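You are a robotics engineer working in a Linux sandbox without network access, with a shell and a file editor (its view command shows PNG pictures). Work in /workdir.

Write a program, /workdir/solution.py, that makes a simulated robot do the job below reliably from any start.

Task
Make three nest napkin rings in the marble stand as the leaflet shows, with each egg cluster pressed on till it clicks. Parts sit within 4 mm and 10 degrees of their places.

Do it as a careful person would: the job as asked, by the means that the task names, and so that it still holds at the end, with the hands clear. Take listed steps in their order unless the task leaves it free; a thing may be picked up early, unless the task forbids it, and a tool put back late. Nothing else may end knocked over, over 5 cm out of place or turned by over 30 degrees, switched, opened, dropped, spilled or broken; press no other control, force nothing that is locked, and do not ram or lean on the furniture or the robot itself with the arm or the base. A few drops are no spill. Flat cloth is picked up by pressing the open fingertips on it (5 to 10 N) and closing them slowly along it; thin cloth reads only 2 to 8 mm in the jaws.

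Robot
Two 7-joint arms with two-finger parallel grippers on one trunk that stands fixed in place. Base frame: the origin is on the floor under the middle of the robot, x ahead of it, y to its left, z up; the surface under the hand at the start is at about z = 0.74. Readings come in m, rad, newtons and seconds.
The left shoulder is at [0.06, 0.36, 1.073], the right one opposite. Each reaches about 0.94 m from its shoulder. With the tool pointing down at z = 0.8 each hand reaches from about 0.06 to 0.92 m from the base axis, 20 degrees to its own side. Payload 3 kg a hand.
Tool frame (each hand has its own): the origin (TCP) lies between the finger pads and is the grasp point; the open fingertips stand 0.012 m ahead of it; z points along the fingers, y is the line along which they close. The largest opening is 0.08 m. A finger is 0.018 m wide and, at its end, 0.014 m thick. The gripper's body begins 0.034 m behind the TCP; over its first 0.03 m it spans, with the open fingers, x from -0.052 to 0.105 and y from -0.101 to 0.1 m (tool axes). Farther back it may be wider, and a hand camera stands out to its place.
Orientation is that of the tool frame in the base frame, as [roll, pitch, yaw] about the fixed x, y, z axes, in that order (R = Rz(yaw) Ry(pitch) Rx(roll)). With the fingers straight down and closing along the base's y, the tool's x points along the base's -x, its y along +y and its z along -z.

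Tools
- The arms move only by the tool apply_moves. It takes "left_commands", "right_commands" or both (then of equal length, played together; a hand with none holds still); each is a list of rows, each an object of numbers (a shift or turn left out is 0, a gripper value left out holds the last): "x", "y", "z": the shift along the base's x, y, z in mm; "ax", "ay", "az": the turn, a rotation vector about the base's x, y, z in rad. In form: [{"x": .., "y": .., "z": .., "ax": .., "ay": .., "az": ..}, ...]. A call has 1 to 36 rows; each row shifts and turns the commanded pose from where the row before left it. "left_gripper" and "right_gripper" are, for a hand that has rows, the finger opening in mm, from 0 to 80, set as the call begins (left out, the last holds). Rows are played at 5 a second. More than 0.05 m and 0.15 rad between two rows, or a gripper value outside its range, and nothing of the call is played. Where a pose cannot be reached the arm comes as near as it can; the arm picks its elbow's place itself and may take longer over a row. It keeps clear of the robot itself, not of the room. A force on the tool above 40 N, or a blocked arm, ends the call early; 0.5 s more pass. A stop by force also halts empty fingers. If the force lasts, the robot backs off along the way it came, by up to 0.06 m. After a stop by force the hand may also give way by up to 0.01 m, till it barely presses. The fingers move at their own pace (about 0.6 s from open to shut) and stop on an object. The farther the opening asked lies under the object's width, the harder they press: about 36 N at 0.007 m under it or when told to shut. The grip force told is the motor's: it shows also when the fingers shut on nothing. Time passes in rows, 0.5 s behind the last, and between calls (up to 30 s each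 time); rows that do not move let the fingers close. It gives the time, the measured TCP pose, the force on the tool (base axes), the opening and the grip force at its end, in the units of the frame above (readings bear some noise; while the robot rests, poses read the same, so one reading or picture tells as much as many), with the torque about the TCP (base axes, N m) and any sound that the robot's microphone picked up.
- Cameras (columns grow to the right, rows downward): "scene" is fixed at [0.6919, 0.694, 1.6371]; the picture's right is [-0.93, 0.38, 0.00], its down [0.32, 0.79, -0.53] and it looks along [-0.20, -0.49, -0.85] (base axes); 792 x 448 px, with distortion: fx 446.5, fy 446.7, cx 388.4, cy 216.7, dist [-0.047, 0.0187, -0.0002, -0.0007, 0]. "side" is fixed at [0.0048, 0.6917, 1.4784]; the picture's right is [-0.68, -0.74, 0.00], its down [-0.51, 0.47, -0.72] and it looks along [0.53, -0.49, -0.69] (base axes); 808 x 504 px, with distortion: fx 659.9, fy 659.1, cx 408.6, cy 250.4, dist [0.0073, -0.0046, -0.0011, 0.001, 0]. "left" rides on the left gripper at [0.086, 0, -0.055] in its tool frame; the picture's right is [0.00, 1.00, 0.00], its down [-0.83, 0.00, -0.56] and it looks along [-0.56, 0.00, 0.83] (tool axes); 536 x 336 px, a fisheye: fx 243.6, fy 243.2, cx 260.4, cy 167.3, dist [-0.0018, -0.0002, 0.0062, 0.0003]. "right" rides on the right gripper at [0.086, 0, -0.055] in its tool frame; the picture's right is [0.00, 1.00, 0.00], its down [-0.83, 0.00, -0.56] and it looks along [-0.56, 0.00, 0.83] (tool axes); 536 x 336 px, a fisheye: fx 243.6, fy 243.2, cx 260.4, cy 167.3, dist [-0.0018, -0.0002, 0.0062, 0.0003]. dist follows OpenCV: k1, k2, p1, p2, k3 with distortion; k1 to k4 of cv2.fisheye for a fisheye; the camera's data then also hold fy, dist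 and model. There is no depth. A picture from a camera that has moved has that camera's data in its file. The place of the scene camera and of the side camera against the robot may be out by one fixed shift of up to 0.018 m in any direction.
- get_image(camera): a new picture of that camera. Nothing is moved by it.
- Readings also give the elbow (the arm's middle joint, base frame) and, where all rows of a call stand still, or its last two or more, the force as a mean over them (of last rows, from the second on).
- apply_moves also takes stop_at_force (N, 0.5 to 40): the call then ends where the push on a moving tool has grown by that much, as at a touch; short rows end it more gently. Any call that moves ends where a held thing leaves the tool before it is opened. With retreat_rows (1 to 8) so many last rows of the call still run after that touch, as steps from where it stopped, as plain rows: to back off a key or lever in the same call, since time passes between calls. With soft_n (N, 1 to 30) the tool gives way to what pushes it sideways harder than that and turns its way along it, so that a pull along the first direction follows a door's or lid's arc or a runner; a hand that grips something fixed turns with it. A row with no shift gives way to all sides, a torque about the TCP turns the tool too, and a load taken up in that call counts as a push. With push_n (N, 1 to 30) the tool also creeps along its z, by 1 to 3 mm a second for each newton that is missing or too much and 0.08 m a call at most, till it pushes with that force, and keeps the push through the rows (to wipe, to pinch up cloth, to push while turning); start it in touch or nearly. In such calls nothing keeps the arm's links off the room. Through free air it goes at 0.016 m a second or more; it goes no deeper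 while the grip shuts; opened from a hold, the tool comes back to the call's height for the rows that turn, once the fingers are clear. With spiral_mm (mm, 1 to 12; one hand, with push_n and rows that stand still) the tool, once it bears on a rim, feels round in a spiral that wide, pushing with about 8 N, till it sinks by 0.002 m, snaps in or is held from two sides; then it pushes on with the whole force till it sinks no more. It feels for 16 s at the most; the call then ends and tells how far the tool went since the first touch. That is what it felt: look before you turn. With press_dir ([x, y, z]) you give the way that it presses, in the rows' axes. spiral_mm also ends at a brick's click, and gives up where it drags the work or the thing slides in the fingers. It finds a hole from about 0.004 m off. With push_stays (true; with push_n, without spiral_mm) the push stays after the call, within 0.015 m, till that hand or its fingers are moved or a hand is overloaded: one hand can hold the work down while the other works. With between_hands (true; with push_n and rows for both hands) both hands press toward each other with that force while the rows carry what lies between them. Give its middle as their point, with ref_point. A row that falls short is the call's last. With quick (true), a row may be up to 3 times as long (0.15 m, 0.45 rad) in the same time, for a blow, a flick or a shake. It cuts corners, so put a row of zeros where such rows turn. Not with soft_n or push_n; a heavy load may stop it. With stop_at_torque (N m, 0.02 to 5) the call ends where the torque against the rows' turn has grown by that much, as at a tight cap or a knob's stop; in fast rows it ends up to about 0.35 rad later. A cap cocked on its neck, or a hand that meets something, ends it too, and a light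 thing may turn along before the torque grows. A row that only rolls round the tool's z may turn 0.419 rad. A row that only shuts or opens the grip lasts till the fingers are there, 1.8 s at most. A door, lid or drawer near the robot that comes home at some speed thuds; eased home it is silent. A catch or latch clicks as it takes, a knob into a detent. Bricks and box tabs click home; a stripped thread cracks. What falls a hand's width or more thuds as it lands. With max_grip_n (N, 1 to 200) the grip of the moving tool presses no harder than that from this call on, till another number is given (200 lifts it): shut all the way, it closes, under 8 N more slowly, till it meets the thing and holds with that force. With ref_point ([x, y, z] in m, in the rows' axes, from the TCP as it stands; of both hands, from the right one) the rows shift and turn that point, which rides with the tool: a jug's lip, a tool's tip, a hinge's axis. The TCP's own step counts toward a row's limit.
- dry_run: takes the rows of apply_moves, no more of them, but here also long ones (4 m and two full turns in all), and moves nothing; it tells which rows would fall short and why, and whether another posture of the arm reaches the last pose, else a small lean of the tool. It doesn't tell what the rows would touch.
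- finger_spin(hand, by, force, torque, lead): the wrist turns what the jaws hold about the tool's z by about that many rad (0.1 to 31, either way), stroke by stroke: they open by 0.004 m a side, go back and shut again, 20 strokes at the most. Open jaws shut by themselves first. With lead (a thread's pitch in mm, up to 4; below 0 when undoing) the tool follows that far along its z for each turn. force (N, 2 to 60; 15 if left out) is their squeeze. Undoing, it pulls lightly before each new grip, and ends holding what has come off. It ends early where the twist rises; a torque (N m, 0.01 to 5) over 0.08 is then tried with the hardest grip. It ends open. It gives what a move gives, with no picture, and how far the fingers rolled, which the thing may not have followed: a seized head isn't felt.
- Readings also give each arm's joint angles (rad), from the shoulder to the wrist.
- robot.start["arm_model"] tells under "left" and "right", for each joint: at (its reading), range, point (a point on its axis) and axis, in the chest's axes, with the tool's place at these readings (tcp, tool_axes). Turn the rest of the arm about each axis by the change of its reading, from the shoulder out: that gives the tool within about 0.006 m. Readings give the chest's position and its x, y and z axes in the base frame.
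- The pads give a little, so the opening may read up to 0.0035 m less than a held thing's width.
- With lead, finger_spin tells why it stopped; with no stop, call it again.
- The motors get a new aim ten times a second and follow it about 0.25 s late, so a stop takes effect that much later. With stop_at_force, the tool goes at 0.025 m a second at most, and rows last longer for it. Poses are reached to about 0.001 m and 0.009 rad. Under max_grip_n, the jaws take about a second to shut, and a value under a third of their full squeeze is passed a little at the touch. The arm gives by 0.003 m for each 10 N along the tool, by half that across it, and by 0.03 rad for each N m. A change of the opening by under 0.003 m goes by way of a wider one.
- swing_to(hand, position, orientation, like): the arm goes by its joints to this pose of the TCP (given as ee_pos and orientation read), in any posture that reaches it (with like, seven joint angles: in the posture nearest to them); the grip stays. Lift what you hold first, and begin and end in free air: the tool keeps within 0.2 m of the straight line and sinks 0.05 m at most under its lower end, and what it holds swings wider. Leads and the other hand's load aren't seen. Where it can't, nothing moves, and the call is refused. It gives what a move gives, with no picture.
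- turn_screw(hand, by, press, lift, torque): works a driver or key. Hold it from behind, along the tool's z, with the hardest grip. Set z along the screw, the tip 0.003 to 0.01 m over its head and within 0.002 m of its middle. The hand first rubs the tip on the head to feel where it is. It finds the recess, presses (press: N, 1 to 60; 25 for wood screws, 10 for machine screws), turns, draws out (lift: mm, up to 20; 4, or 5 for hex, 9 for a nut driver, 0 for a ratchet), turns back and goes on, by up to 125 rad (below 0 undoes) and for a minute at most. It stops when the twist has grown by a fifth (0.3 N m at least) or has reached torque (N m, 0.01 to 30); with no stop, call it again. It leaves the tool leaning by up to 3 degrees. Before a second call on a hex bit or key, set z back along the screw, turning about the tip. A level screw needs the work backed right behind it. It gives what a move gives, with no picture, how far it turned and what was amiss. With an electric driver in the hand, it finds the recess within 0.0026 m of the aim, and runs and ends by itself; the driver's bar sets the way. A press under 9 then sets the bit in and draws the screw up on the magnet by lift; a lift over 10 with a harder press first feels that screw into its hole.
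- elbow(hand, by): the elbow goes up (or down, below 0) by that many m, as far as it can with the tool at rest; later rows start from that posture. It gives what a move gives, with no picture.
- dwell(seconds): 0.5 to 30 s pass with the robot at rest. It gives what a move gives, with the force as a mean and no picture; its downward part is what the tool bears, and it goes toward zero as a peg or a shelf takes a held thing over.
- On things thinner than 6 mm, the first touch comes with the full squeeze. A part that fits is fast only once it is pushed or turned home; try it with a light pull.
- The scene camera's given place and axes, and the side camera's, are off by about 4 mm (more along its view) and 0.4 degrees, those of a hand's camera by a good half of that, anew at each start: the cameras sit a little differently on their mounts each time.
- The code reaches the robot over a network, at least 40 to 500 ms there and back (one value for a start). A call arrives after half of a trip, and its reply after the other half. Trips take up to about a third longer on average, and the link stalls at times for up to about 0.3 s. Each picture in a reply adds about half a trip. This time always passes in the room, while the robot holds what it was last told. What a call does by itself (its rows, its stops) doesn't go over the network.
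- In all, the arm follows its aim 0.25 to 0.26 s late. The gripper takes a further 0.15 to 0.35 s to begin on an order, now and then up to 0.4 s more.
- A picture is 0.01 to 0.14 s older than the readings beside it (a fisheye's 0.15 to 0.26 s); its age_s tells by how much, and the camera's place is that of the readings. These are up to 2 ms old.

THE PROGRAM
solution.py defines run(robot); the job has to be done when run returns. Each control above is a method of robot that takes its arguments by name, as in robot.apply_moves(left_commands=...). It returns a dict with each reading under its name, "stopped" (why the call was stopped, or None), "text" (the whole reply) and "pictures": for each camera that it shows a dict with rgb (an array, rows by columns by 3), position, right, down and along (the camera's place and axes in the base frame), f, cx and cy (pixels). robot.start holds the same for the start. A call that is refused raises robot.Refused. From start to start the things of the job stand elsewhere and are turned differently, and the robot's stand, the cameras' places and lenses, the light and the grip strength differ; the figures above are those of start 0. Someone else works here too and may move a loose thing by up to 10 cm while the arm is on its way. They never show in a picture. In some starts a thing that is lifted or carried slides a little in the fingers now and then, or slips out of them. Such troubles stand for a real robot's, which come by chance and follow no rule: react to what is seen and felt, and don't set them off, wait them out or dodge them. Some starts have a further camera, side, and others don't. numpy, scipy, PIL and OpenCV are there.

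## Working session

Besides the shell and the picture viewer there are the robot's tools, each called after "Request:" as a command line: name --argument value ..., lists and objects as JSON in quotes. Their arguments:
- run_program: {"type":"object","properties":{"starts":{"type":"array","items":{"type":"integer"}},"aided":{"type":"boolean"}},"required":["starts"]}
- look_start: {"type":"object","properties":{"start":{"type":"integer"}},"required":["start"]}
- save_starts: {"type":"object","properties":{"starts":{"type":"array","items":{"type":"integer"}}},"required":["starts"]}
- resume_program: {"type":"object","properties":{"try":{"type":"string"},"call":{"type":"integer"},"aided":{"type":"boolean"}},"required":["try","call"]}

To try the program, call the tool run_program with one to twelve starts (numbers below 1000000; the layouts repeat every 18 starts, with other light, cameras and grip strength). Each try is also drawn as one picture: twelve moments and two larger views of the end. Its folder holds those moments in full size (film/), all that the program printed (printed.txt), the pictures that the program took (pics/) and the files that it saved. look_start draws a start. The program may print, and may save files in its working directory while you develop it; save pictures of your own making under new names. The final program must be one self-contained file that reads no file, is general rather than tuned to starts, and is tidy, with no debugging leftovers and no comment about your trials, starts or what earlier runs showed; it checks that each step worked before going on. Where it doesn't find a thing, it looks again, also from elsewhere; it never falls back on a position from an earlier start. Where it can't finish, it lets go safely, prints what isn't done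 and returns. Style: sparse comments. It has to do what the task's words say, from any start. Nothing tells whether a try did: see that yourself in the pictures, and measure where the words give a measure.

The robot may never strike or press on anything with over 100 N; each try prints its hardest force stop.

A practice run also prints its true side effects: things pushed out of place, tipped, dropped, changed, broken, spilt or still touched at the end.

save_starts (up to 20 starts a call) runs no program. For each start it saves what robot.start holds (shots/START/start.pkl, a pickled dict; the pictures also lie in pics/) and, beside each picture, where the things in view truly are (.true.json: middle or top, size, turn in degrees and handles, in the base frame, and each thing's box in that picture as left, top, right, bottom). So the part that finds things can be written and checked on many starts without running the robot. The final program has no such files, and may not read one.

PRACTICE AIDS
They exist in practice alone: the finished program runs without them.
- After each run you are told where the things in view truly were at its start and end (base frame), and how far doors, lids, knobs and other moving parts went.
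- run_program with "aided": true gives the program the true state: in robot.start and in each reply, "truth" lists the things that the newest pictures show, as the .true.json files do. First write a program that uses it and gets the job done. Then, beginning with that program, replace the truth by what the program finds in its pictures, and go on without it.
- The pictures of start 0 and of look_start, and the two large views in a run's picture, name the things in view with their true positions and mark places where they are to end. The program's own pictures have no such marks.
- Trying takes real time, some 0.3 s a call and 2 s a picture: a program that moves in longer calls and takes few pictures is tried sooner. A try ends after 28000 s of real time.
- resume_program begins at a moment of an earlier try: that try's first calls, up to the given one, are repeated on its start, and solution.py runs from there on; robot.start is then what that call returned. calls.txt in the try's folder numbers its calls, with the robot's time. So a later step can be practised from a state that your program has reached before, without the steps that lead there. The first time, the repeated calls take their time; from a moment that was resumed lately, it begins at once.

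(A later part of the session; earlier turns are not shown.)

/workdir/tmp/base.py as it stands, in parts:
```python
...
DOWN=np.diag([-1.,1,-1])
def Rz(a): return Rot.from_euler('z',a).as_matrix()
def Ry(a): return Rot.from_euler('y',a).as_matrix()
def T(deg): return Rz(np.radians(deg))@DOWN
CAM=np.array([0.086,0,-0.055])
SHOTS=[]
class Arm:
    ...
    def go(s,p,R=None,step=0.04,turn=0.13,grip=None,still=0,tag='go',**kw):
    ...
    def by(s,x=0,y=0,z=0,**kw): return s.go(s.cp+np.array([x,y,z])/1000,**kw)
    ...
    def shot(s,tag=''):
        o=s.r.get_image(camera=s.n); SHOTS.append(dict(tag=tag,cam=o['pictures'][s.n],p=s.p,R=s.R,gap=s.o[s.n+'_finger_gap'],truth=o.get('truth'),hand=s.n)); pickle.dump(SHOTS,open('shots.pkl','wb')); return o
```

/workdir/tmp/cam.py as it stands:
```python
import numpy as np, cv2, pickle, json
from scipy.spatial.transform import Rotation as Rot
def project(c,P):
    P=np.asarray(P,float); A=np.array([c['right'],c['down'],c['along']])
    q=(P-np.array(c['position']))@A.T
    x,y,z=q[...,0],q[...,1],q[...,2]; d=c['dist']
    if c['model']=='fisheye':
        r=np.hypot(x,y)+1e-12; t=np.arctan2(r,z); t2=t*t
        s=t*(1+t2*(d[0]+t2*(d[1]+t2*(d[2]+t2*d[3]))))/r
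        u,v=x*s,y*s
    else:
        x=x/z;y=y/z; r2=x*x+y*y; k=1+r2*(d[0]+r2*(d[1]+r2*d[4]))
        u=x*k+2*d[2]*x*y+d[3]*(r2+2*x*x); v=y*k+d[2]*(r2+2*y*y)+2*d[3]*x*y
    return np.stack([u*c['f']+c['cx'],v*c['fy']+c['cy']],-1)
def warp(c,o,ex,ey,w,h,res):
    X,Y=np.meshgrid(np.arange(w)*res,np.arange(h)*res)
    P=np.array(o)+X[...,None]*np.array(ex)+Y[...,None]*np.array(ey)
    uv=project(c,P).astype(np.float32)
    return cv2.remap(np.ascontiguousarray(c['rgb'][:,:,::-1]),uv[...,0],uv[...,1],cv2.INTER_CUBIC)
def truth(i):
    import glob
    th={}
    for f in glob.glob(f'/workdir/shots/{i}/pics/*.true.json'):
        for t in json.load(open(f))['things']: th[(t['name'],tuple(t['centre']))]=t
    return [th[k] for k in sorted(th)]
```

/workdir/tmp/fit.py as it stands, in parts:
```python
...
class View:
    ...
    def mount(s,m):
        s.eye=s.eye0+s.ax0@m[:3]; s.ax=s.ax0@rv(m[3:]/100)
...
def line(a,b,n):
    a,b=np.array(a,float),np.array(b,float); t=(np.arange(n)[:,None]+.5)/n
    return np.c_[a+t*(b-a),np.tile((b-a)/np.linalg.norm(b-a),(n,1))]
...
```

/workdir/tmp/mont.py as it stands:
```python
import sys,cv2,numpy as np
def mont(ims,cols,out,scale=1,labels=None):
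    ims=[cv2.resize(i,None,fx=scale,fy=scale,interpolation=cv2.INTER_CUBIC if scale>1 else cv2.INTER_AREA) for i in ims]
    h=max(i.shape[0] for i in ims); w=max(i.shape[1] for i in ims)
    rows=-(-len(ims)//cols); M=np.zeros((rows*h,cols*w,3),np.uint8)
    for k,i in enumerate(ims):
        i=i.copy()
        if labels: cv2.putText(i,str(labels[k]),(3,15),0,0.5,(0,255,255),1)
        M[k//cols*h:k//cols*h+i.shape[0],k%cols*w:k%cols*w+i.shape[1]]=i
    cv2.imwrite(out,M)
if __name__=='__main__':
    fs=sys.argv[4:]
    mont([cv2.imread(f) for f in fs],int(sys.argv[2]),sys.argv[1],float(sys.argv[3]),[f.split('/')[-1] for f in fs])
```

View /workdir/tmp/a.png

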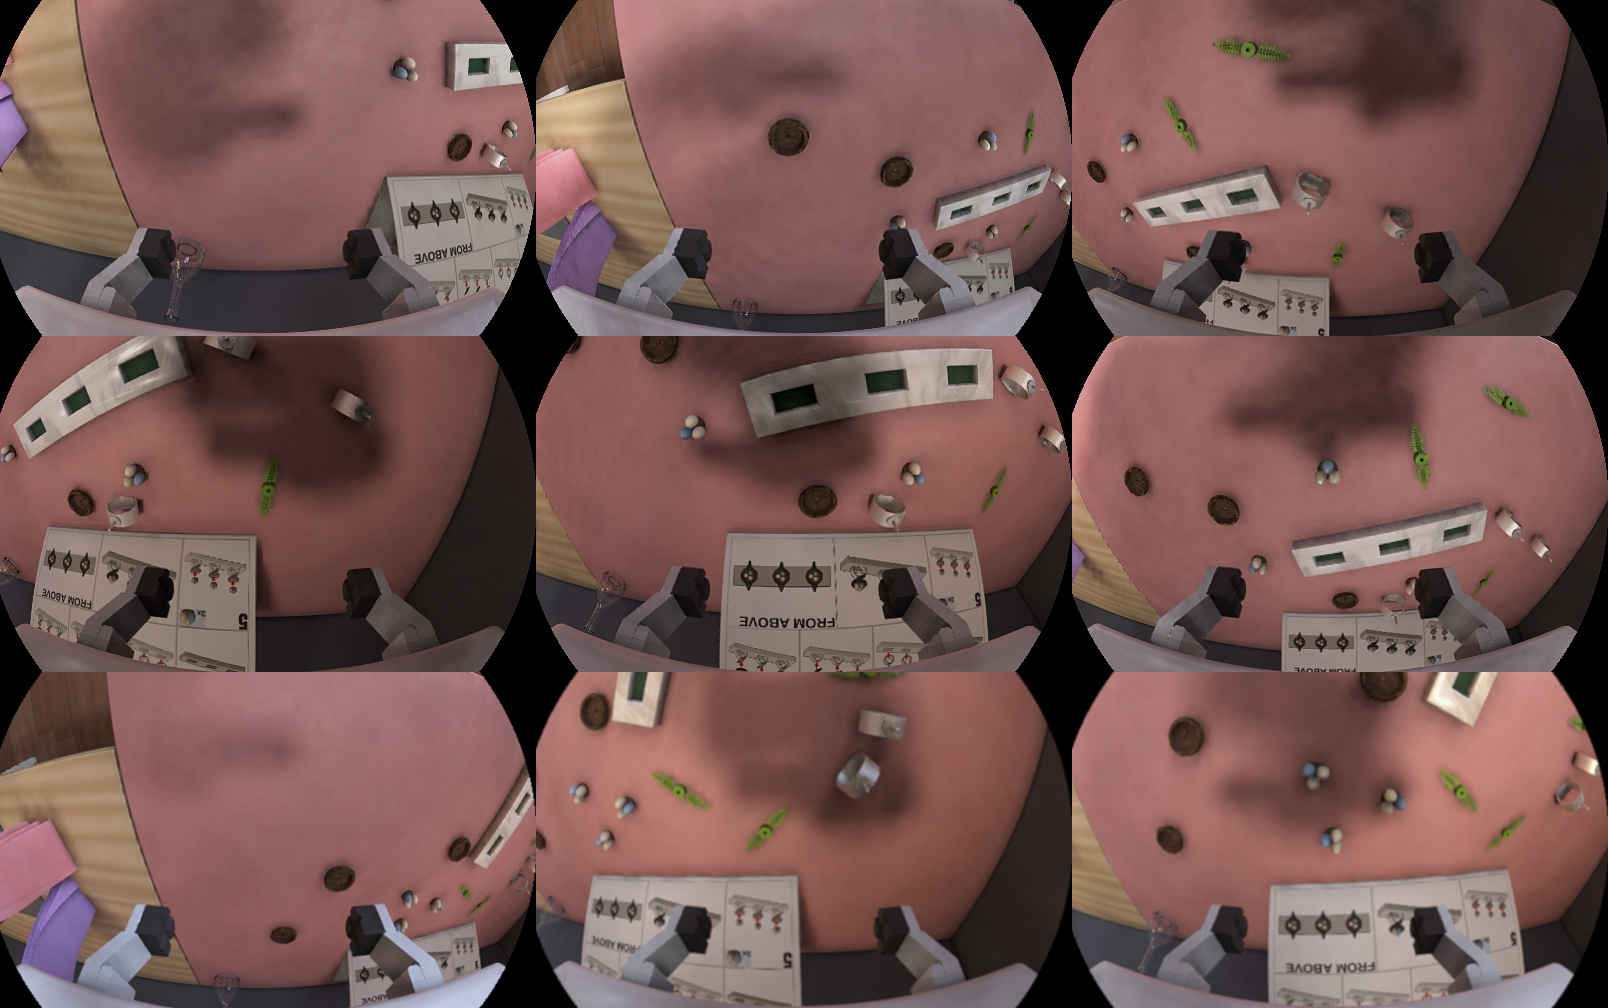

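```bash
cd /workdir; cat tmp/base.py > solution.py; cat >> solution.py <<'E'
def run(robot):
    L=Arm(robot,'left'); Rr=Arm(robot,'right')
    L.go([0.55,0.12,0.9],T(0),tag=0)
    Rm=Rz(np.pi/2)@Ry(-np.radians(50))@DOWN
    Rr.go(np.array([0.55,-0.22,1.0])-Rm@CAM,Rm,still=2)
    for yaw in (0,90):
        L.go([0.55,0.12,0.9],T(yaw),still=2); Rr.shot('hand'); SHOTS[-1]['other']=(L.p,L.R)
    Rr.go([0.4,-0.36,1.05],T(0),tag=0)
    def over(p,yaw,z,zs=0.87,grip=None):
        L.go([L.cp[0],L.cp[1],zs],tag=0); L.go([p[0],p[1],zs],T(yaw),tag=0,grip=grip); L.go([p[0],p[1],z+0.01],tag=0); L.go([p[0],p[1],z],step=0.002,still=1,tag=0)
    def down(z,f=4,tag='down'): L.go([L.cp[0],L.cp[1],z],step=0.001,stop_at_force=f,tag=tag)
    def trial(P,z0,z1,offs):
        for o in offs:
            L.go([*L.cp[:2],z0],tag=0); t=P+np.array(o)/1000
            L.go([*t,z0],step=0.001,tag=0)
            for k in range(2): L.go([*(L.cp[:2]+(t-L.p[:2])),z0],step=0.0005,tag=0)
            e=np.round((L.p[:2]-P)*1000,1); down(z1,tag=0)
            print('  off',o,e,'end',np.round((L.p[:2]-P)*1000,1),round(L.p[2]*1000,1),bool(L.o['stopped']),L.o['left_wrist_force'],'snap' in L.o['text'])
    b=np.array([0.0008,-0.0002])
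    P=np.array([0.6013,0.201])+b
    over(np.array([0.454,0.2478])+b,-50.5,0.784,grip=45)
    L.by(grip=0,still=5,max_grip_n=20,tag='grip'); L.by(z=40,tag=0)
    over(P,-90,0.81)
    trial(P,0.81,0.79,[(-2.5,0),(-1.5,0),(-.7,0),(.7,0),(1.5,0),(2.5,0),(0,2.5),(0,0)])
    L.shot('hoop_in'); down(0.785,10); L.shot('hoop_in2'); L.by(grip=40,still=3,tag=0); L.shot('hoop_open'); L.by(z=40,tag=0); L.shot('hoop_done')
    over(np.array([0.588,0.3268])+b,75,0.7535,grip=35)
    L.by(grip=0,still=5,max_grip_n=20,tag='grip'); L.by(z=40,tag=0)
    over(P,0,0.835)
    trial(P,0.835,0.822,[(-3,0),(-2,0),(-1,0),(1,0),(2,0),(3,0),(0,2),(0,-2),(0,0)])
    down(0.808); L.by(grip=35,still=3,tag=0); L.by(z=40,tag=0); L.shot('fern_done')
    over(np.array([0.694,0.221])+b,0,0.7545,grip=75)
    L.by(grip=0,still=5,max_grip_n=20,tag='grip'); L.by(z=40,tag=0)
    over(P,0,0.836,0.88)
    trial(P,0.836,0.825,[(-3,0),(-2,0),(-1,0),(1,0),(2,0),(3,0),(0,2),(0,-2),(0,0)])
    down(0.815); L.by(grip=70,still=3,tag=0); L.by(z=40,tag=0); L.shot('nest_done')
    over(np.array([0.5327,-0.0777])+b+0.0023*np.array([np.cos(np.radians(85)),np.sin(np.radians(85))]),-5,0.7625,0.88,grip=55)
    L.by(grip=0,still=5,max_grip_n=20,tag='grip'); L.by(z=40,tag=0); L.shot('egg_held')
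    Q=P+[0,0.0023]
    over(Q,-5,0.843,0.89)
    for o in [(-5,0),(4,0),(-3,0),(0,2.5),(2,0),(1,0),(0,0)]:
        trial(Q,0.843,0.83,[o]); L.shot('egg')
        if 'snap' in L.o['text']: break
    down(0.825,10); L.shot('egg10'); down(0.825,20); L.shot('egg20'); L.by(grip=55,still=3); L.shot('egg_open'); L.by(z=40); L.shot('egg_done')
E
```

```text
(no output)
```

Request:
run_program --starts '[5]'

```text
start 5: the program ran to its end; ended at 372 s after 237 calls; force stops 0; side effects: none; picture: runs/006_start5/film.png
truly, at the start (base frame, m): marble stand middle [0.601, 0.101, 0.751], turned -90.0 degrees; steel hoop middle [0.454, 0.248, 0.773], turned 129.0 degrees; fern sprig middle [0.745, 0.421, 0.744], turned 0.0 degrees; twig nest middle [0.654, -0.181, 0.747], turned 81.0 degrees; steel hoop middle [0.7, 0.385, 0.773], turned 82.0 degrees; fern sprig middle [0.588, 0.327, 0.744], turned 165.0 degrees; twig nest middle [0.614, -0.308, 0.747], turned -26.0 degrees; steel hoop middle [0.529, 0.07, 0.773], turned 66.0 degrees; fern sprig middle [0.622, 0.474, 0.744], turned 134.0 degrees; twig nest middle [0.694, 0.221, 0.747], turned -82.0 degrees; egg cluster middle [0.533, -0.076, 0.753], turned 85.0 degrees; egg cluster middle [0.512, -0.213, 0.753], turned 8.0 degrees; egg cluster middle [0.697, 0.072, 0.753], turned -16.0 degrees; leaflet middle [0.901, 0.17, 0.873], turned -91.0 degrees
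truly, at the end (base frame, m): marble stand middle [0.601, 0.101, 0.751], turned -90.0 degrees; steel hoop middle [0.601, 0.201, 0.784], turned 90.0 degrees; fern sprig middle [0.745, 0.421, 0.744], turned 0.0 degrees; twig nest middle [0.654, -0.181, 0.747], turned 81.0 degrees; steel hoop middle [0.7, 0.385, 0.773], turned 82.0 degrees; fern sprig middle [0.601, 0.201, 0.803], turned 106.0 degrees; twig nest middle [0.614, -0.308, 0.747], turned -26.0 degrees; steel hoop middle [0.529, 0.07, 0.773], turned 66.0 degrees; fern sprig middle [0.622, 0.474, 0.744], turned 134.0 degrees; twig nest middle [0.601, 0.201, 0.814], turned -81.0 degrees; egg cluster middle [0.601, 0.203, 0.825], turned 85.0 degrees; egg cluster middle [0.512, -0.213, 0.753], turned 8.0 degrees; egg cluster middle [0.697, 0.072, 0.753], turned -16.0 degrees; leaflet middle [0.901, 0.17, 0.873], turned -91.0 degrees
0 False [-0.8, 1.1, -0.2] False
  off (0, 2) [0.4 1.7] end [-0.3  1.9] 821.9 False [0.3, -1.1, 0.2] False
  off (0, -2) [-0.1 -2.1] end [-1.3 -1.4] 823.3 False [0.6, -0.2, 0.4] False
  off (0, 0) [0.2 0.1] end [0.1 0.1] 823.6 False [-0.6, 0.4, 0.0] False
down [602.4 200.6 808. ] err [0.2 0.3 3.3] [ 0.09 -0.   -0.09] stopped in row 14 (left hand): the force on the tool changed t 201.2 F [0.5, 0.1, -0.6] gap 0.017 19.0 []
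grip [694.8 220.8 754.5] err [-1.2 -0.3  0.1] [ 0.09 -0.   -0.21]  t 214.6 F [-0.6, 0.2, 0.3] gap 0.0495 20.1 []
  off (-3, 0) [-3.  -0.2] end [-1.8  1. ] 830.2 True [0.3, -1.0, 0.1] False
  off (-2, 0) [-2.2 -1. ] end [-2.3 -0.5] 825.3 False [-0.9, 0.8, 0.0] False
  off (-1, 0) [-0.3  1.3] end [0.2 0.6] 826.0 False [0.4, -0.2, 0.4] False
  off (1, 0) [1.2 0.1] end [0.6 0. ] 826.0 False [-0.9, 0.0, -0.1] False
  off (2, 0) [1.8 0.2] end [ 2.2 -0.1] 826.6 False [-1.5, -0.3, 0.0] False
  off (3, 0) [3.1 0.2] end [3.  0.3] 832.1 True [0.1, -0.5, 0.4] False
  off (0, 2) [-0.3  2. ] end [-0.7  1.9] 824.7 False [-0.1, -0.3, -0.3] False
  off (0, -2) [ 0.2 -1.9] end [ 0.6 -2.8] 832.0 True [-0.2, -0.3, -0.4] False
  off (0, 0) [0.3 1.3] end [0.6 0.3] 824.8 False [0.3, 0.0, 0.1] False
down [602.7 201.2 815. ] err [-0.1  0.1  7.2] [ 0.09 -0.   -0.21] stopped in row 7 (left hand): the force on the tool changed  t 291.9 F [-0.4, 1.4, -0.2] gap 0.0495 19.6 []
grip [533.7 -75.6 762.5] err [ 0.2  0.1 -0.1] [-0.08  0.12  0.21]  t 305.9 F [-0.3, -0.3, -0.2] gap 0.0279 19.5 []
  off (-5, 0) [-4.9  0. ] end [-5.  0.] 840.1 True [0.2, 0.0, 1.0] False
  off (4, 0) [4.3 0.3] end [ 4.5 -0.3] 840.1 True [0.0, 0.5, 0.1] False
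  off (-3, 0) [-3.2 -0.5] end [-2.9 -0.4] 840.0 True [-0.5, 0.6, 0.4] False
  off (0, 2.5) [0.  2.3] end [0.2 2.4] 839.9 True [0.0, 0.2, 0.6] False
  off (2, 0) [1.5 0.6] end [2.8 0.4] 838.6 True [-1.3, 0.8, -0.5] False
  off (1, 0) [ 2.2 -0.3] end [ 1.5 -0.4] 834.6 True [-0.5, -0.3, 0.6] True
down [603.6 202.7 825. ] err [ 0.3 -0.1  9.6] [-0.03  0.    0.1 ] stopped in row 6 (left hand): the force on the tool changed  t 364.4 F [0.7, 0.6, 0.5] gap 0.0279 19.7 []
down [603.9 202.6 825. ] err [0.6 0.3 9.3] [-0.  -0.4  0.1] stopped in row 10 (left hand): the force on the tool changed t 368.0 F [-0.4, 0.0, 0.5] gap 0.028 20.0 []
go [604.5 202.9 834.3] err [-1.  -0.4  0.1] [-0.2   0.13  0.1 ]  t 370.2 F [-1.2, -0.6, -0.6] gap 0.0546 0.0 []
go [604.5 202.9 874.3] err [-1.3  0.4 -0.9] [-0.21  0.02  0.1 ]  t 371.8 F [0.1, 0.1, -0.1] gap 0.0546 0.0 []
```

```bash
cd /workdir; head -24 runs/006_start5/printed.txt | cut -c1-150; python3 - <<'E'
import sys,pickle; sys.path.insert(0,'tmp')
from cam import *; from mont import mont
S=pickle.load(open('runs/006_start5/shots.pkl','rb'))
ims=[]
for s,ax in zip(S[:2],(0,1)):
    p,R=s['other']; ex=R[:,ax]; ez=R[:,2]
    im=warp(s['cam'],p-ex*0.16-ez*0.26,ex,ez,640,600,0.0005); im=np.uint8(255*(im/255)**0.7)
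    for k in range(-150,151,50):
        cv2.line(im,((k+160)*2,0),((k+160)*2,600),(0,255,255),1); cv2.putText(im,str(k),((k+160)*2,595),0,0.4,(0,255,255))
    for k in range(-250,1,50):
        cv2.line(im,(0,(k+260)*2),(640,(k+260)*2),(0,255,255),1); cv2.putText(im,str(k),(0,(k+260)*2),0,0.4,(0,255,255))
    ims.append(im)
mont(ims,2,'tmp/a.png')
E
```

```text
go [ 550.  -122.6 1030.5] err [0.7 1.9 0.3] [0.02 0.06 0.06]  t 5.8 F [0.6, 0.5, 0.1] gap 0.0802 0.1 []
go [550. 120. 900.] err [-0.8 -0.9  1.5] [-0.03  0.   -0.02]  t 7.2 F [0.4, -0.2, -0.5] gap 0.08 0.0 []
go [550. 120. 900.] err [0.4 0.4 0. ] [-0.   -0.09 -0.01]  t 11.3 F [0.0, -0.2, 0.2] gap 0.08 0.0 []
grip [454.8 247.6 784. ] err [-0.5 -1.  -0.3] [0.15 0.   0.1 ]  t 27.7 F [0.9, -0.5, 0.0] gap 0.0217 20.1 []
  off (-2.5, 0) [-3.4 -0.1] end [-3.   1.3] 807.0 True [-0.7, 0.5, 1.0] False
  off (-1.5, 0) [-2.1  0.4] end [-0.9  0.4] 804.9 True [1.0, 0.0, -0.9] False
  off (-0.7, 0) [-0.9  0.1] end [-0.1  1. ] 794.7 True [-0.1, 0.0, -0.2] False
  off (0.7, 0) [1.1 0.4] end [0.6 1.7] 805.7 True [-1.1, 0.8, 0.1] False
  off (1.5, 0) [1.  0.7] end [0.7 0.3] 805.9 True [-0.2, 0.2, 0.4] False
  off (2.5, 0) [ 1.8 -1.3] end [ 2.1 -0.4] 806.8 True [0.3, -0.1, 0.3] False
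  off (0, 2.5) [0.  3.4] end [-0.3  1.8] 795.6 True [0.6, -1.5, 0.4] False
  off (0, 0) [ 0.3 -0.6] end [ 0.1 -0.7] 794.9 True [-0.4, 0.2, 1.5] False
down [602.2 200.1 785. ] err [0.  0.  9.9] [-0.11 -0.09  0.3 ] stopped in row 5 (left hand): the force on the tool changed  t 98.9 F [0.8, 0.3, 0.3] g
grip [588.8 326.6 753.5] err [-0.8  0.  -0.5] [-0.02 -0.09  0.09]  t 116.8 F [-0.2, -0.9, -0.2] gap 0.0174 20.7 []
  off (-3, 0) [-2.8 -0.9] end [-2.6 -0.1] 822.2 False [0.2, -0.2, -0.5] False
  off (-2, 0) [-1.4  0.1] end [-2.   0.2] 822.4 False [0.3, 0.5, 0.3] False
  off (-1, 0) [-0.9  0.9] end [-0.2  0.9] 823.3 False [-0.8, -1.1, 0.0] False
  off (1, 0) [1.1 0.2] end [1.3 0.8] 823.5 False [0.5, 0.5, 0.5] False
  off (2, 0) [1.3 0.7] end [2.2 0.9] 828.4 True [-0.4, 0.6, -0.3] False
  off (3, 0) [ 2.3 -0.1] end [ 2.6 -0.5] 823.0 False [-0.8, 1.1, -0.2] False
  off (0, 2) [0.4 1.7] end [-0.3  1.9] 821.9 False [0.3, -1.1, 0.2] False
  off (0, -2) [-0.1 -2.1] end [-1.3 -1.4] 823.3 False [0.6, -0.2, 0.4] False
  off (0, 0) [0.2 0.1] end [0.1 0.1] 823.6 False [-0.6, 0.4, 0.0] False
down [602.4 200.6 808. ] err [0.2 0.3 3.3] [ 0.09 -0.   -0.09] stopped in row 14 (left hand): the force on the tool changed t 201.2 F [0.5, 0.1, -0.6]
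```

View /workdir/tmp/a.png

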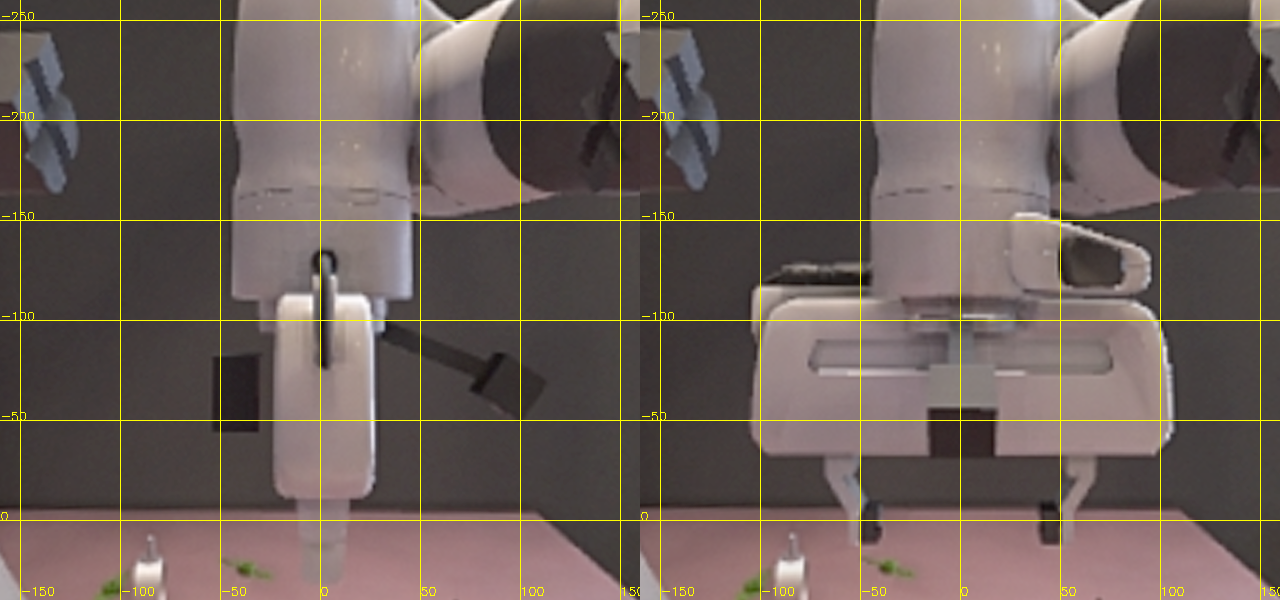

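```bash
cd /workdir
python3 - <<'E'
import sys,pickle; sys.path.insert(0,'tmp')
from mont import mont
import numpy as np
S=pickle.load(open('runs/006_start5/shots.pkl','rb'))[5:]
mont([np.ascontiguousarray(s['cam']['rgb'][70:300,160:360,::-1]) for s in S],7,'tmp/a.png',1.2,[s['tag'] for s in S])
E
```

```text
(no output)
```

View /workdir/tmp/a.png

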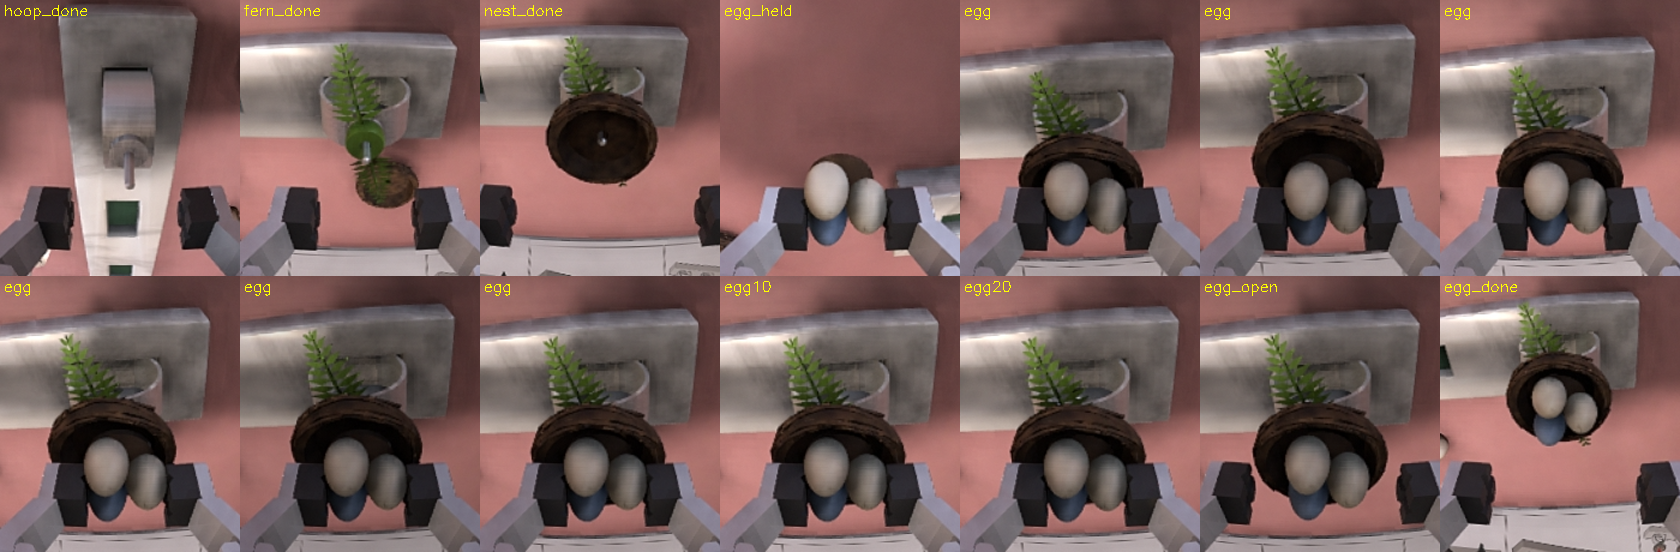

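```bash
cd /workdir; mkdir -p src; cat > src/a_shapes.py <<'E'
"""Make three nest napkin rings in the marble stand.

Lengths are in mm and angles in radians; the robot's readings are converted as they come in.
"""
import itertools
from functools import cached_property

import cv2
import numpy as np
from scipy.spatial.transform import Rotation

UP = np.array([0.0, 0.0, 1.0])
DOWN = np.diag([-1.0, 1.0, -1.0])
TABLE_GUESS = 740.0
rad = np.radians


def turn(vector):
    return Rotation.from_rotvec(vector).as_matrix()


def spin(angle):
    return turn(UP * angle)


def between(first, second):
    """Rotation vector that takes the first orientation to the second."""
    return Rotation.from_matrix(second @ first.T).as_rotvec()


def wrap(angle, period=2 * np.pi):
    return (angle + period / 2) % period - period / 2


def unit(vector):
    return vector / (np.linalg.norm(vector, axis=-1, keepdims=True) + 1e-12)


def apart(first, second):
    return float(np.linalg.norm(np.subtract(first[:2], second[:2])))


class Pose:
    def __init__(self, p, R=None):
        self.p = np.array(p, float)
        self.R = np.eye(3) if R is None else R

    def __matmul__(self, other):
        return Pose(self.world(other.p), self.R @ other.R)

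    def inverse(self):
        return Pose(-self.p @ self.R, self.R.T)

    def world(self, points):
        return np.asarray(points) @ self.R.T + self.p

    def local(self, points):
        return (points - self.p) @ self.R

    def shifted(self, step):
        return Pose(self.p + step, self.R)

    def turned(self, angle):
        return Pose(self.p, spin(angle) @ self.R)

    @property
    def yaw(self):
        return float(np.arctan2(self.R[1, 0], self.R[0, 0]))

    @property
    def tilt(self):
        return float(np.arccos(np.clip(self.R[2, 2], -1, 1)))


# Shapes. Outlines are rows of point and tangent, with the origin under the middle of the thing.

def circle(radius, z, count=36, start=0.0, end=2 * np.pi):
    a = start + (np.arange(count) + 0.5) / count * (end - start)
    c, s = np.cos(a), np.sin(a)
    return np.c_[radius * c, radius * s, np.full(count, z), -s, c, np.zeros(count)]


def line(start, end, count):
    start, end = np.array(start, float), np.array(end, float)
    share = (np.arange(count)[:, None] + 0.5) / count
    return np.c_[start + share * (end - start), np.tile(unit(end - start), (count, 1))]


def rectangle(a, b, z, count_a, count_b):
    return np.vstack([line([-a, s * b, z], [a, s * b, z], count_a) for s in (-1, 1)]
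                     + [line([s * a, -b, z], [s * a, b, z], count_b) for s in (-1, 1)])


def flanks(radius, low, high, eye, count):
    """The two outline edges of an upright cylinder."""
    towards = np.arctan2(eye[1], eye[0])
    aside = np.arccos(min(1.0, radius / (np.hypot(eye[0], eye[1]) + 1e-9)))
    feet = [radius * np.array([np.cos(a), np.sin(a)]) for a in (towards - aside, towards + aside)]
    return np.vstack([line([*foot, low], [*foot, high], count) for foot in feet])


def ellipsoid(centre, radii, eye, count):
    view = (eye - centre) / radii
    distance = np.linalg.norm(view)
    u = unit(np.cross(view, [1.0, 0.013, 0.007]))
    v = np.cross(view / distance, u)
    a = np.arange(count)[:, None] / count * 2 * np.pi
    rim = view / distance ** 2 + np.sqrt(1 - distance ** -2) * (np.cos(a) * u + np.sin(a) * v)
    return np.c_[centre + radii * rim, unit((np.cos(a) * v - np.sin(a) * u) * radii)]


def moved(outline, step):
    return outline + np.r_[step, 0, 0, 0]


class Hoop:
    name = "hoop"
    period = np.pi
    height = 66.0
    outer, inner, half_width, middle, disc = 23.9, 21.9, 11.0, 21.6, 47.4

    def upright(self, outline):
        return moved(outline[:, [0, 2, 1, 3, 5, 4]], [0, 0, self.middle])

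    def outline(self, eye):
        parts = [circle(8.5, self.disc, 20), self.post(eye, self.disc)]
        for y in (-self.half_width, self.half_width):
            parts += [self.upright(circle(r, y, 32, -1.1, np.pi + 1.1)) for r in (self.outer, self.inner)]
            parts.append(line([-9, y, 0], [9, y, 0], 4))
        parts.append(self.upright(flanks(self.outer, -10, 10, eye[[0, 2]] - [0, self.middle], 8)))
        return np.vstack(parts)

    def post(self, eye, low):
        away = np.arctan2(-eye[1], -eye[0])
        return np.vstack([flanks(2.0, low + 1, self.height - 2, eye, 9),
                          circle(1.6, self.height - 0.6, 4, away - 0.8, away + 0.8)])

    def inside(self, x, y, z):
        ring, axis = np.hypot(x, z - self.middle), np.hypot(x, y)
        band = (ring < self.outer - 0.3) & ((ring > self.inner + 0.3) | (z < 1.7))
        return (band & (abs(y) < self.half_width - 0.3) & (z > 0.2)
                | (axis < 8.2) & (abs(z - self.disc + 1.7) < 1.5)
                | (axis < 1.6) & (z > self.disc - 1) & (z < self.height - 1))

    def patches(self):
        band = [self.upright(circle(self.outer, y, 14, -1, np.pi + 1)) for y in (-6, 6)]
        return [("pale", np.vstack(band)[:, :3])]

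    def hull(self):
        rims = [self.upright(circle(self.outer, y, 16, -1.3, np.pi + 1.3)) for y in (-11, 0, 11)]
        return np.vstack(rims + [circle(2, 56, 3), circle(2, self.height, 3)])[:, :3]


class Fern:
    name = "fern"
    period = np.pi
    height = 8.6
    radius, leaf = 8.5, 5.0

    def outline(self, eye):
        stems = [line([0, s * 12, self.leaf], [0, s * 40, self.leaf], 0) for s in (-1, 1)]
        return np.vstack([circle(self.radius, self.height), circle(self.radius, 0), circle(2.4, self.height, 14),
                          flanks(self.radius, 1, self.height - 1, eye, 4)] + stems)

    def inside(self, x, y, z):
        return (np.hypot(x, y) < self.radius - 0.2) & (z > 0.1) & (z < self.height - 0.1)

    def patches(self):
        leaves = [line([0, s * 12, self.leaf], [0, s * 38, self.leaf], 8) for s in (-1, 1)]
        return [("green", circle(5.5, self.height, 12)[:, :3]), ("green", np.vstack(leaves)[:, :3])]

    def hull(self):
        leaves = [line([s * 11.5, t * 12, 6], [s * 2, t * 49, 6], 6) for s in (-1, 1) for t in (-1, 1)]
        return np.vstack(leaves + [circle(self.radius, z, 8) for z in (0, self.height)])[:, :3]


class Nest:
    name = "nest"
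    period = 0.0
    height = 13.0
    outer, inner, floor, floor_z, foot = 24.3, 20.2, 16.8, 3.7, 20.2

    def outline(self, eye):
        return np.vstack([circle(self.outer, self.height, 48), circle(self.inner, self.height, 40),
                          circle(self.floor, self.floor_z, 24), circle(2.4, self.floor_z, 12), circle(self.foot, 0, 48)])

    def inside(self, x, y, z):
        r = np.hypot(x, y)
        wall = self.floor + (self.inner - self.floor) * (z - self.floor_z) / (self.height - self.floor_z)
        return ((z > 0.1) & (z < self.height - 0.2) & (r < self.foot + (self.outer - self.foot) * z / self.height - 0.3)
                & ((z < self.floor_z - 0.2) | (r > wall + 0.3)))

    def patches(self):
        return [("brown", np.vstack([circle(21, self.height, 16), circle(11, self.floor_z, 12)])[:, :3])]

    def hull(self):
        return np.vstack([circle(25.5, self.height + 1, 24), circle(self.foot, 0, 16)])[:, :3]


class Eggs:
    name = "egg cluster"
    period = 2 * np.pi
    height = 25.5
    radii = np.array([7.4, 7.4, 11.6])
    centres = circle(9.35, 13.4, 3, -np.pi / 3, 5 * np.pi / 3)[:, :3]
    base = 12.3

    def outline(self, eye):
        return np.vstack([ellipsoid(c, self.radii, eye, 32) for c in self.centres] + [circle(self.base, 0)])

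    def inside(self, x, y, z):
        a, _, b = self.radii
        eggs = [((x - c[0]) ** 2 + (y - c[1]) ** 2) / a ** 2 + (z - c[2]) ** 2 / b ** 2 < 0.95 for c in self.centres]
        return np.any(eggs, axis=0) | (np.hypot(x, y) < self.base - 0.3) & (z > 0.1) & (z < 2)

    def patches(self):
        tops = [circle(3, 7, 6)[:, :3] + c for c in self.centres]
        return [("cream", np.vstack(tops[:2])), ("blue", tops[2])]

    def hull(self):
        shells = [moved(circle(r, z, 8), c) for c in self.centres for r, z in ((7.4, 0), (4, 10))]
        return np.vstack(shells + [circle(self.base, 0, 10)])[:, :3]


class Stand:
    name = "stand"
    period = np.pi
    height = 22.0
    floor = 11.0
    pockets = (-100.0, 0.0, 100.0)

    def outline(self, eye):
        parts = [rectangle(149.5, 31.5, self.height, 50, 12), rectangle(150, 32, 0, 30, 8)]
        for x in self.pockets:
            parts += [moved(rectangle(22.9, 11.8, self.height, 16, 9), [x, 0, 0]),
                      moved(rectangle(22.4, 11.45, self.floor, 16, 9), [x, 0, 0])]
        return np.vstack(parts)

    def inside(self, x, y, z):
        pocket = (abs(wrap(x, 100.0)) < 23.1) & (abs(y) < 12) & (z > self.floor - 0.2)
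        return (abs(x) < 149.2) & (abs(y) < 31.2) & (z < self.height - 0.2) & ~pocket

    def patches(self):
        return [("pale", rectangle(138, 23, self.height, 20, 3)[:, :3])]

    def hull(self):
        return np.vstack([rectangle(150, 32, self.height, 40, 8), rectangle(134, 16, self.height, 24, 3)])[:, :3]


class Leaflet:
    """The sheet leans back along its x; the origin is the middle of its lower edge."""
    name = "leaflet"
    period = 2 * np.pi
    half_width = 210.0
    slope = np.array([np.cos(rad(62)), 0, np.sin(rad(62))])

    def across(self, up, count, share=1.0):
        side = np.array([0, self.half_width * share, 0])
        return line(self.slope * up - side, self.slope * up + side, count)

    def outline(self, eye):
        ends = [np.array([0, s * self.half_width, 0]) for s in (-1, 1)]
        return np.vstack([self.across(0, 60)] + [line(end, end + self.slope * 90, 20) for end in ends])

    def inside(self, x, y, z):
        return np.zeros(x.shape, bool)

    def patches(self):
        return [("pale", self.across(14, 30, 0.95)[:, :3])]

    def hull(self):
        sheet = [self.across(up, 30, 1.03) for up in np.arange(0, 301, 12)]
        sides = [line([193, s * self.half_width, 0], self.slope * 300 + [0, s * self.half_width, 0], 20) for s in (-1, 1)]
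        return np.vstack(sheet + sides)[:, :3]


HOOP, FERN, NEST, EGGS, STAND, LEAFLET = Hoop(), Fern(), Nest(), Eggs(), Stand(), Leaflet()
PARTS = (HOOP, FERN, NEST, EGGS)
E
cat > src/b_view.py <<'E'


# Pictures.

LENS = np.array([86.0, 0.0, -55.0])
LENS_AXES = np.array([[0, 1, 0], [-0.8268, 0, -0.5625], [-0.5625, 0, 0.8268]]).T


def ramp(value, low, high):
    return np.clip((value - low) / (high - low), 0, 1)


def lookup(image, uv, method=cv2.INTER_LINEAR):
    flat = uv.reshape(-1, uv.shape[-2], 2).astype(np.float32)
    found = cv2.remap(image, flat[..., 0], flat[..., 1], method, borderMode=cv2.BORDER_REPLICATE)
    return found.reshape(uv.shape[:-1] + image.shape[2:])


class View:
    """One picture of a hand camera; mount is that camera's error (mm, then centiradians) in its own axes."""

    def __init__(self, picture, gap, mount):
        self.data, self.gap, self.mount = picture, gap, mount
        axes = np.array([picture["right"], picture["down"], picture["along"]], float).T
        self.stated = Pose(np.array(picture["position"]) * 1000, Rotation.from_matrix(axes).as_matrix())
        self.tool = self.stated @ Pose(LENS, LENS_AXES).inverse()
        self.rgb = np.asarray(picture["rgb"], np.float32)
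        self.image = np.sqrt(self.rgb + 4)

    @property
    def camera(self):
        return self.stated @ Pose(self.mount[:3], turn(self.mount[3:] / 100))

    def pixels(self, q):
        k = self.data["dist"]
        r = np.hypot(q[..., 0], q[..., 1]) + 1e-9
        angle = np.arctan2(r, q[..., 2])
        a2 = angle ** 2
        scale = angle * (1 + a2 * (k[0] + a2 * (k[1] + a2 * (k[2] + a2 * k[3])))) / r
        return q[..., :2] * scale[..., None] * [self.data["f"], self.data["fy"]] + [self.data["cx"], self.data["cy"]]

    def project(self, points):
        return self.pixels(self.camera.local(points))

    def normals(self, points, tangents):
        uv = self.project(points)
        return uv, unit(self.project(points + 0.1 * tangents) - uv)[:, ::-1] * [1, -1]

    @cached_property
    def clear(self):
        """1 where the picture shows the room, 0 on the hand itself and outside the lens."""
        mask = np.zeros(self.rgb.shape[:2], np.uint8)
        cv2.circle(mask, (round(self.data["cx"]), round(self.data["cy"])), round(1.06 * self.data["f"]), 1, -1)
        mask[:3] = mask[-3:] = mask[:, :3] = mask[:, -3:] = 0
        g = self.gap / 2
        tip, knee, root = [(0, 12), (14, 12)], [(0, -8), (15, -8)], [(13, -30), (29, -30)]
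        pieces = [[(x, s * (g + y), z) for x in (-10, 10) for y, z in corners]
                  for s in (-1, 1) for corners in (tip + knee, [(5, -8), (17, -8)] + root)]
        pieces += [[(x, y + dy, -33) for x in (-21, 21) for dy in (0, 10)] for y in range(-105, 100, 10)]
        for piece in pieces:
            outline = cv2.convexHull(np.round(self.project(self.tool.world(piece))).astype(np.int32))
            cv2.fillConvexPoly(mask, outline, 0)
        return cv2.erode(mask, np.ones((3, 3), np.uint8)).astype(np.float32)

    def sees(self, uv):
        return lookup(self.clear, uv) > 0.99

    @cached_property
    def grain(self):
        """Edge direction (as a double angle) times how distinct the edge is."""
        image = cv2.GaussianBlur(self.image, (0, 0), 0.7)
        gx, gy = cv2.Sobel(image, cv2.CV_32F, 1, 0) / 8, cv2.Sobel(image, cv2.CV_32F, 0, 1) / 8
        terms = np.dstack([(gx * gx - gy * gy).sum(2), 2 * (gx * gy).sum(2), (gx * gx + gy * gy).sum(2)])
        terms = cv2.GaussianBlur(terms, (0, 0), 0.6)
        return terms[..., :2] / (terms[..., 2:] + 0.25 ** 2)

    def agreement(self, uv, normals):
        """Per outline point, how well the picture has an edge of that direction there (-1 to 1)."""
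        wanted = np.c_[normals[:, 0] ** 2 - normals[:, 1] ** 2, 2 * normals[:, 0] * normals[:, 1]]
        return (lookup(self.grain, uv) * wanted).sum(-1)

    def edges(self, uv, normals, reach):
        """The best edge within reach along each normal, and a weight for it."""
        steps = np.arange(-reach - 1, reach + 1.01, 0.5)
        across = uv[:, None] + steps[:, None] * normals[:, None]
        along = normals[:, None, ::-1] * [1, -1]
        profile = sum(lookup(self.image, across + s * along, cv2.INTER_CUBIC) for s in (-1, 0, 1)) / 3
        slope = np.linalg.norm(profile[:, 2:] - profile[:, :-2], axis=2)
        before, here, after, steps = slope[:, :-2], slope[:, 1:-1], slope[:, 2:], steps[2:-2]
        merit = ((here >= before) & (here >= after)) * np.sqrt(here) * np.exp(-0.5 * (steps / reach) ** 2)
        pick = np.arange(len(uv)), merit.argmax(1)
        a, b, c = before[pick], here[pick], after[pick]
        offset = steps[pick[1]] + np.clip(0.25 * (a - c) / np.minimum(a - 2 * b + c, -1e-6), -0.25, 0.25)
        return uv + offset[:, None] * normals, (merit[pick] > 0) * ramp(b, 0, 0.6) ** 2


def visible(shape, pose, view):
    """The outline points and tangents of a shape that the view can see, in the shape's own frame."""
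    eye = pose.local(view.camera.p)
    outline = shape.outline(eye)
    outline = outline[view.sees(view.project(pose.world(outline[:, :3])))] if len(outline) else outline
    rays = outline[:, None, :3] + unit(eye - outline[:, :3])[:, None] * np.arange(1, 70, 0.9)[:, None]
    return outline[~shape.inside(rays[..., 0], rays[..., 1], rays[..., 2]).any(1)]
E
cat > tmp/dev.py <<'E'
import sys,pickle,glob,json,types
sys.path.insert(0,'/workdir/tmp')
from mont import mont
src=''.join(open(f).read() for f in sorted(glob.glob('/workdir/src/[a-y]_*.py')))
open('/workdir/tmp/sol.py','w').write(src)
from sol import *
import sol
from cam import truth
np.set_printoptions(precision=2,suppress=True,linewidth=220)
KIND={'steel hoop':HOOP,'fern sprig':FERN,'twig nest':NEST,'egg cluster':EGGS,'marble stand':STAND,'leaflet':LEAFLET}
def tpose(t):
    k=KIND[t['name']]; a=rad(t['yaw']); p=np.array([t['centre'][0]*1000,t['centre'][1]*1000,740.])
    if k is EGGS: p-=2.0*np.array([np.cos(a),np.sin(a),0])
    if k is LEAFLET: a+=np.pi/2; p-=96.5*np.array([np.cos(a),np.sin(a),0])
    return k,Pose(p,spin(a))
def things(i): return [tpose(t) for t in truth(i%18) if t['name'] in KIND]
def draw(v,items,centre=None,half=62,sc=3):
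    uvs=[v.project(p.world(visible(k,p,v)[:,:3])) for k,p in items]
    im=np.ascontiguousarray(np.uint8(255*(v.rgb[:,:,::-1]/255)**0.75)); c=np.zeros(2); off=0
    im[v.clear==0]=im[v.clear==0]//2+np.uint8([60,0,0])
    if half:
        c=np.round(v.project(items[0][1].p+[0,0,getattr(items[0][0],'height',0)/2]) if centre is None else centre); off=half
        im=cv2.getRectSubPix(im,(2*half+1,2*half+1),(float(c[0]),float(c[1])))
    im=cv2.resize(im,None,fx=sc,fy=sc,interpolation=cv2.INTER_CUBIC)
    for uv in uvs:
        for p in (uv-c+off+0.5)*sc-0.5: cv2.circle(im,tuple(np.int32(np.round(p*4))),2,(0,255,255),-1,cv2.LINE_AA,2)
    return im
E
cat > tmp/col.py <<'E'
from dev import *
from collections import defaultdict
D=defaultdict(list)
for i in range(18,24):
    S=pickle.load(open(f'runs/005_start{i}/shots.pkl','rb'))[:-1]
    for s in S:
        v=View(s['cam'],80,np.zeros(6)); L=np.log(cv2.GaussianBlur(v.rgb,(0,0),0.8)+6)
        F=np.dstack([L[...,0]-L[...,1],L[...,2]-L[...,1],L[...,1]])
        G=np.stack(np.meshgrid(np.arange(340,760,5.),np.arange(-300,600,5.),[740.]),-1).reshape(-1,3); uv=v.project(G); uv=uv[v.sees(uv)]
        f=lookup(F,uv); ref=np.median(f,0); D['ref'].append(ref)
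        for k,p in things(i):
            if np.linalg.norm(p.p-v.camera.p)>380: continue
            for n,P in k.patches():
                uv=v.project(p.world(P))
                if v.sees(uv).all(): D[k.name+' '+n].append(np.median(lookup(F,uv),0)-ref)
            if k in PARTS:
                uv=v.project(p.world(circle(55,0)[:,:3]))
                if v.sees(uv).all(): D['table'].append(np.median(lookup(F,uv),0)-ref)
for n,a in D.items():
    a=np.array(a); print(f'{n:20}',len(a),*[np.percentile(a[:,j],[0,5,50,95,100]) for j in range(3)])
S=pickle.load(open('runs/004_start5/shots.pkl','rb'))
m=np.array([-2.81,3.18,0.31,-0.75,0.62,-1.14])
mont([draw(View(S[k]['cam'],S[k]['gap']*1000,m),[],half=0,sc=1) for k in (1,13,4)],3,'tmp/a.png')
E
python3 tmp/col.py
```

```text
ref                  96 [0.34 0.35 0.38 0.47 0.5 ] [-0.12 -0.1  -0.03  0.    0.01] [4.55 4.58 4.73 4.83 4.92]
nest brown           101 [-0.09 -0.08 -0.04  0.02  0.03] [-0.32 -0.3  -0.23 -0.17 -0.14] [-1.9  -1.57 -0.86 -0.63 -0.47]
table                248 [-0.19 -0.02  0.    0.03  0.05] [-0.04 -0.03 -0.    0.02  0.04] [-0.77 -0.42  0.01  0.2   0.29]
egg cluster cream    112 [-0.34 -0.3  -0.26 -0.2  -0.18] [-0.19 -0.15 -0.09 -0.03 -0.  ] [-0.52 -0.15  0.33  0.55  0.71]
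egg cluster blue     118 [-0.52 -0.48 -0.4  -0.27 -0.24] [-0.04  0.07  0.14  0.21  0.24] [-0.77 -0.27  0.11  0.45  0.63]
fern green           83 [-0.62 -0.61 -0.47 -0.33 -0.18] [-0.98 -0.92 -0.65 -0.35 -0.03] [-0.78 -0.7  -0.06  0.19  0.34]
hoop pale            62 [-0.26 -0.24 -0.18 -0.1  -0.09] [-0.06 -0.04 -0.01  0.02  0.03] [-0.64 -0.34 -0.    0.22  0.27]
stand pale           18 [-0.32 -0.32 -0.31 -0.29 -0.27] [-0.02 -0.02 -0.01  0.01  0.01] [-0.03  0.1   0.4   0.63  0.68]
leaflet pale         2 [-0.33 -0.32 -0.32 -0.31 -0.31] [0.02 0.02 0.03 0.04 0.04] [0.35 0.35 0.36 0.36 0.36]
```

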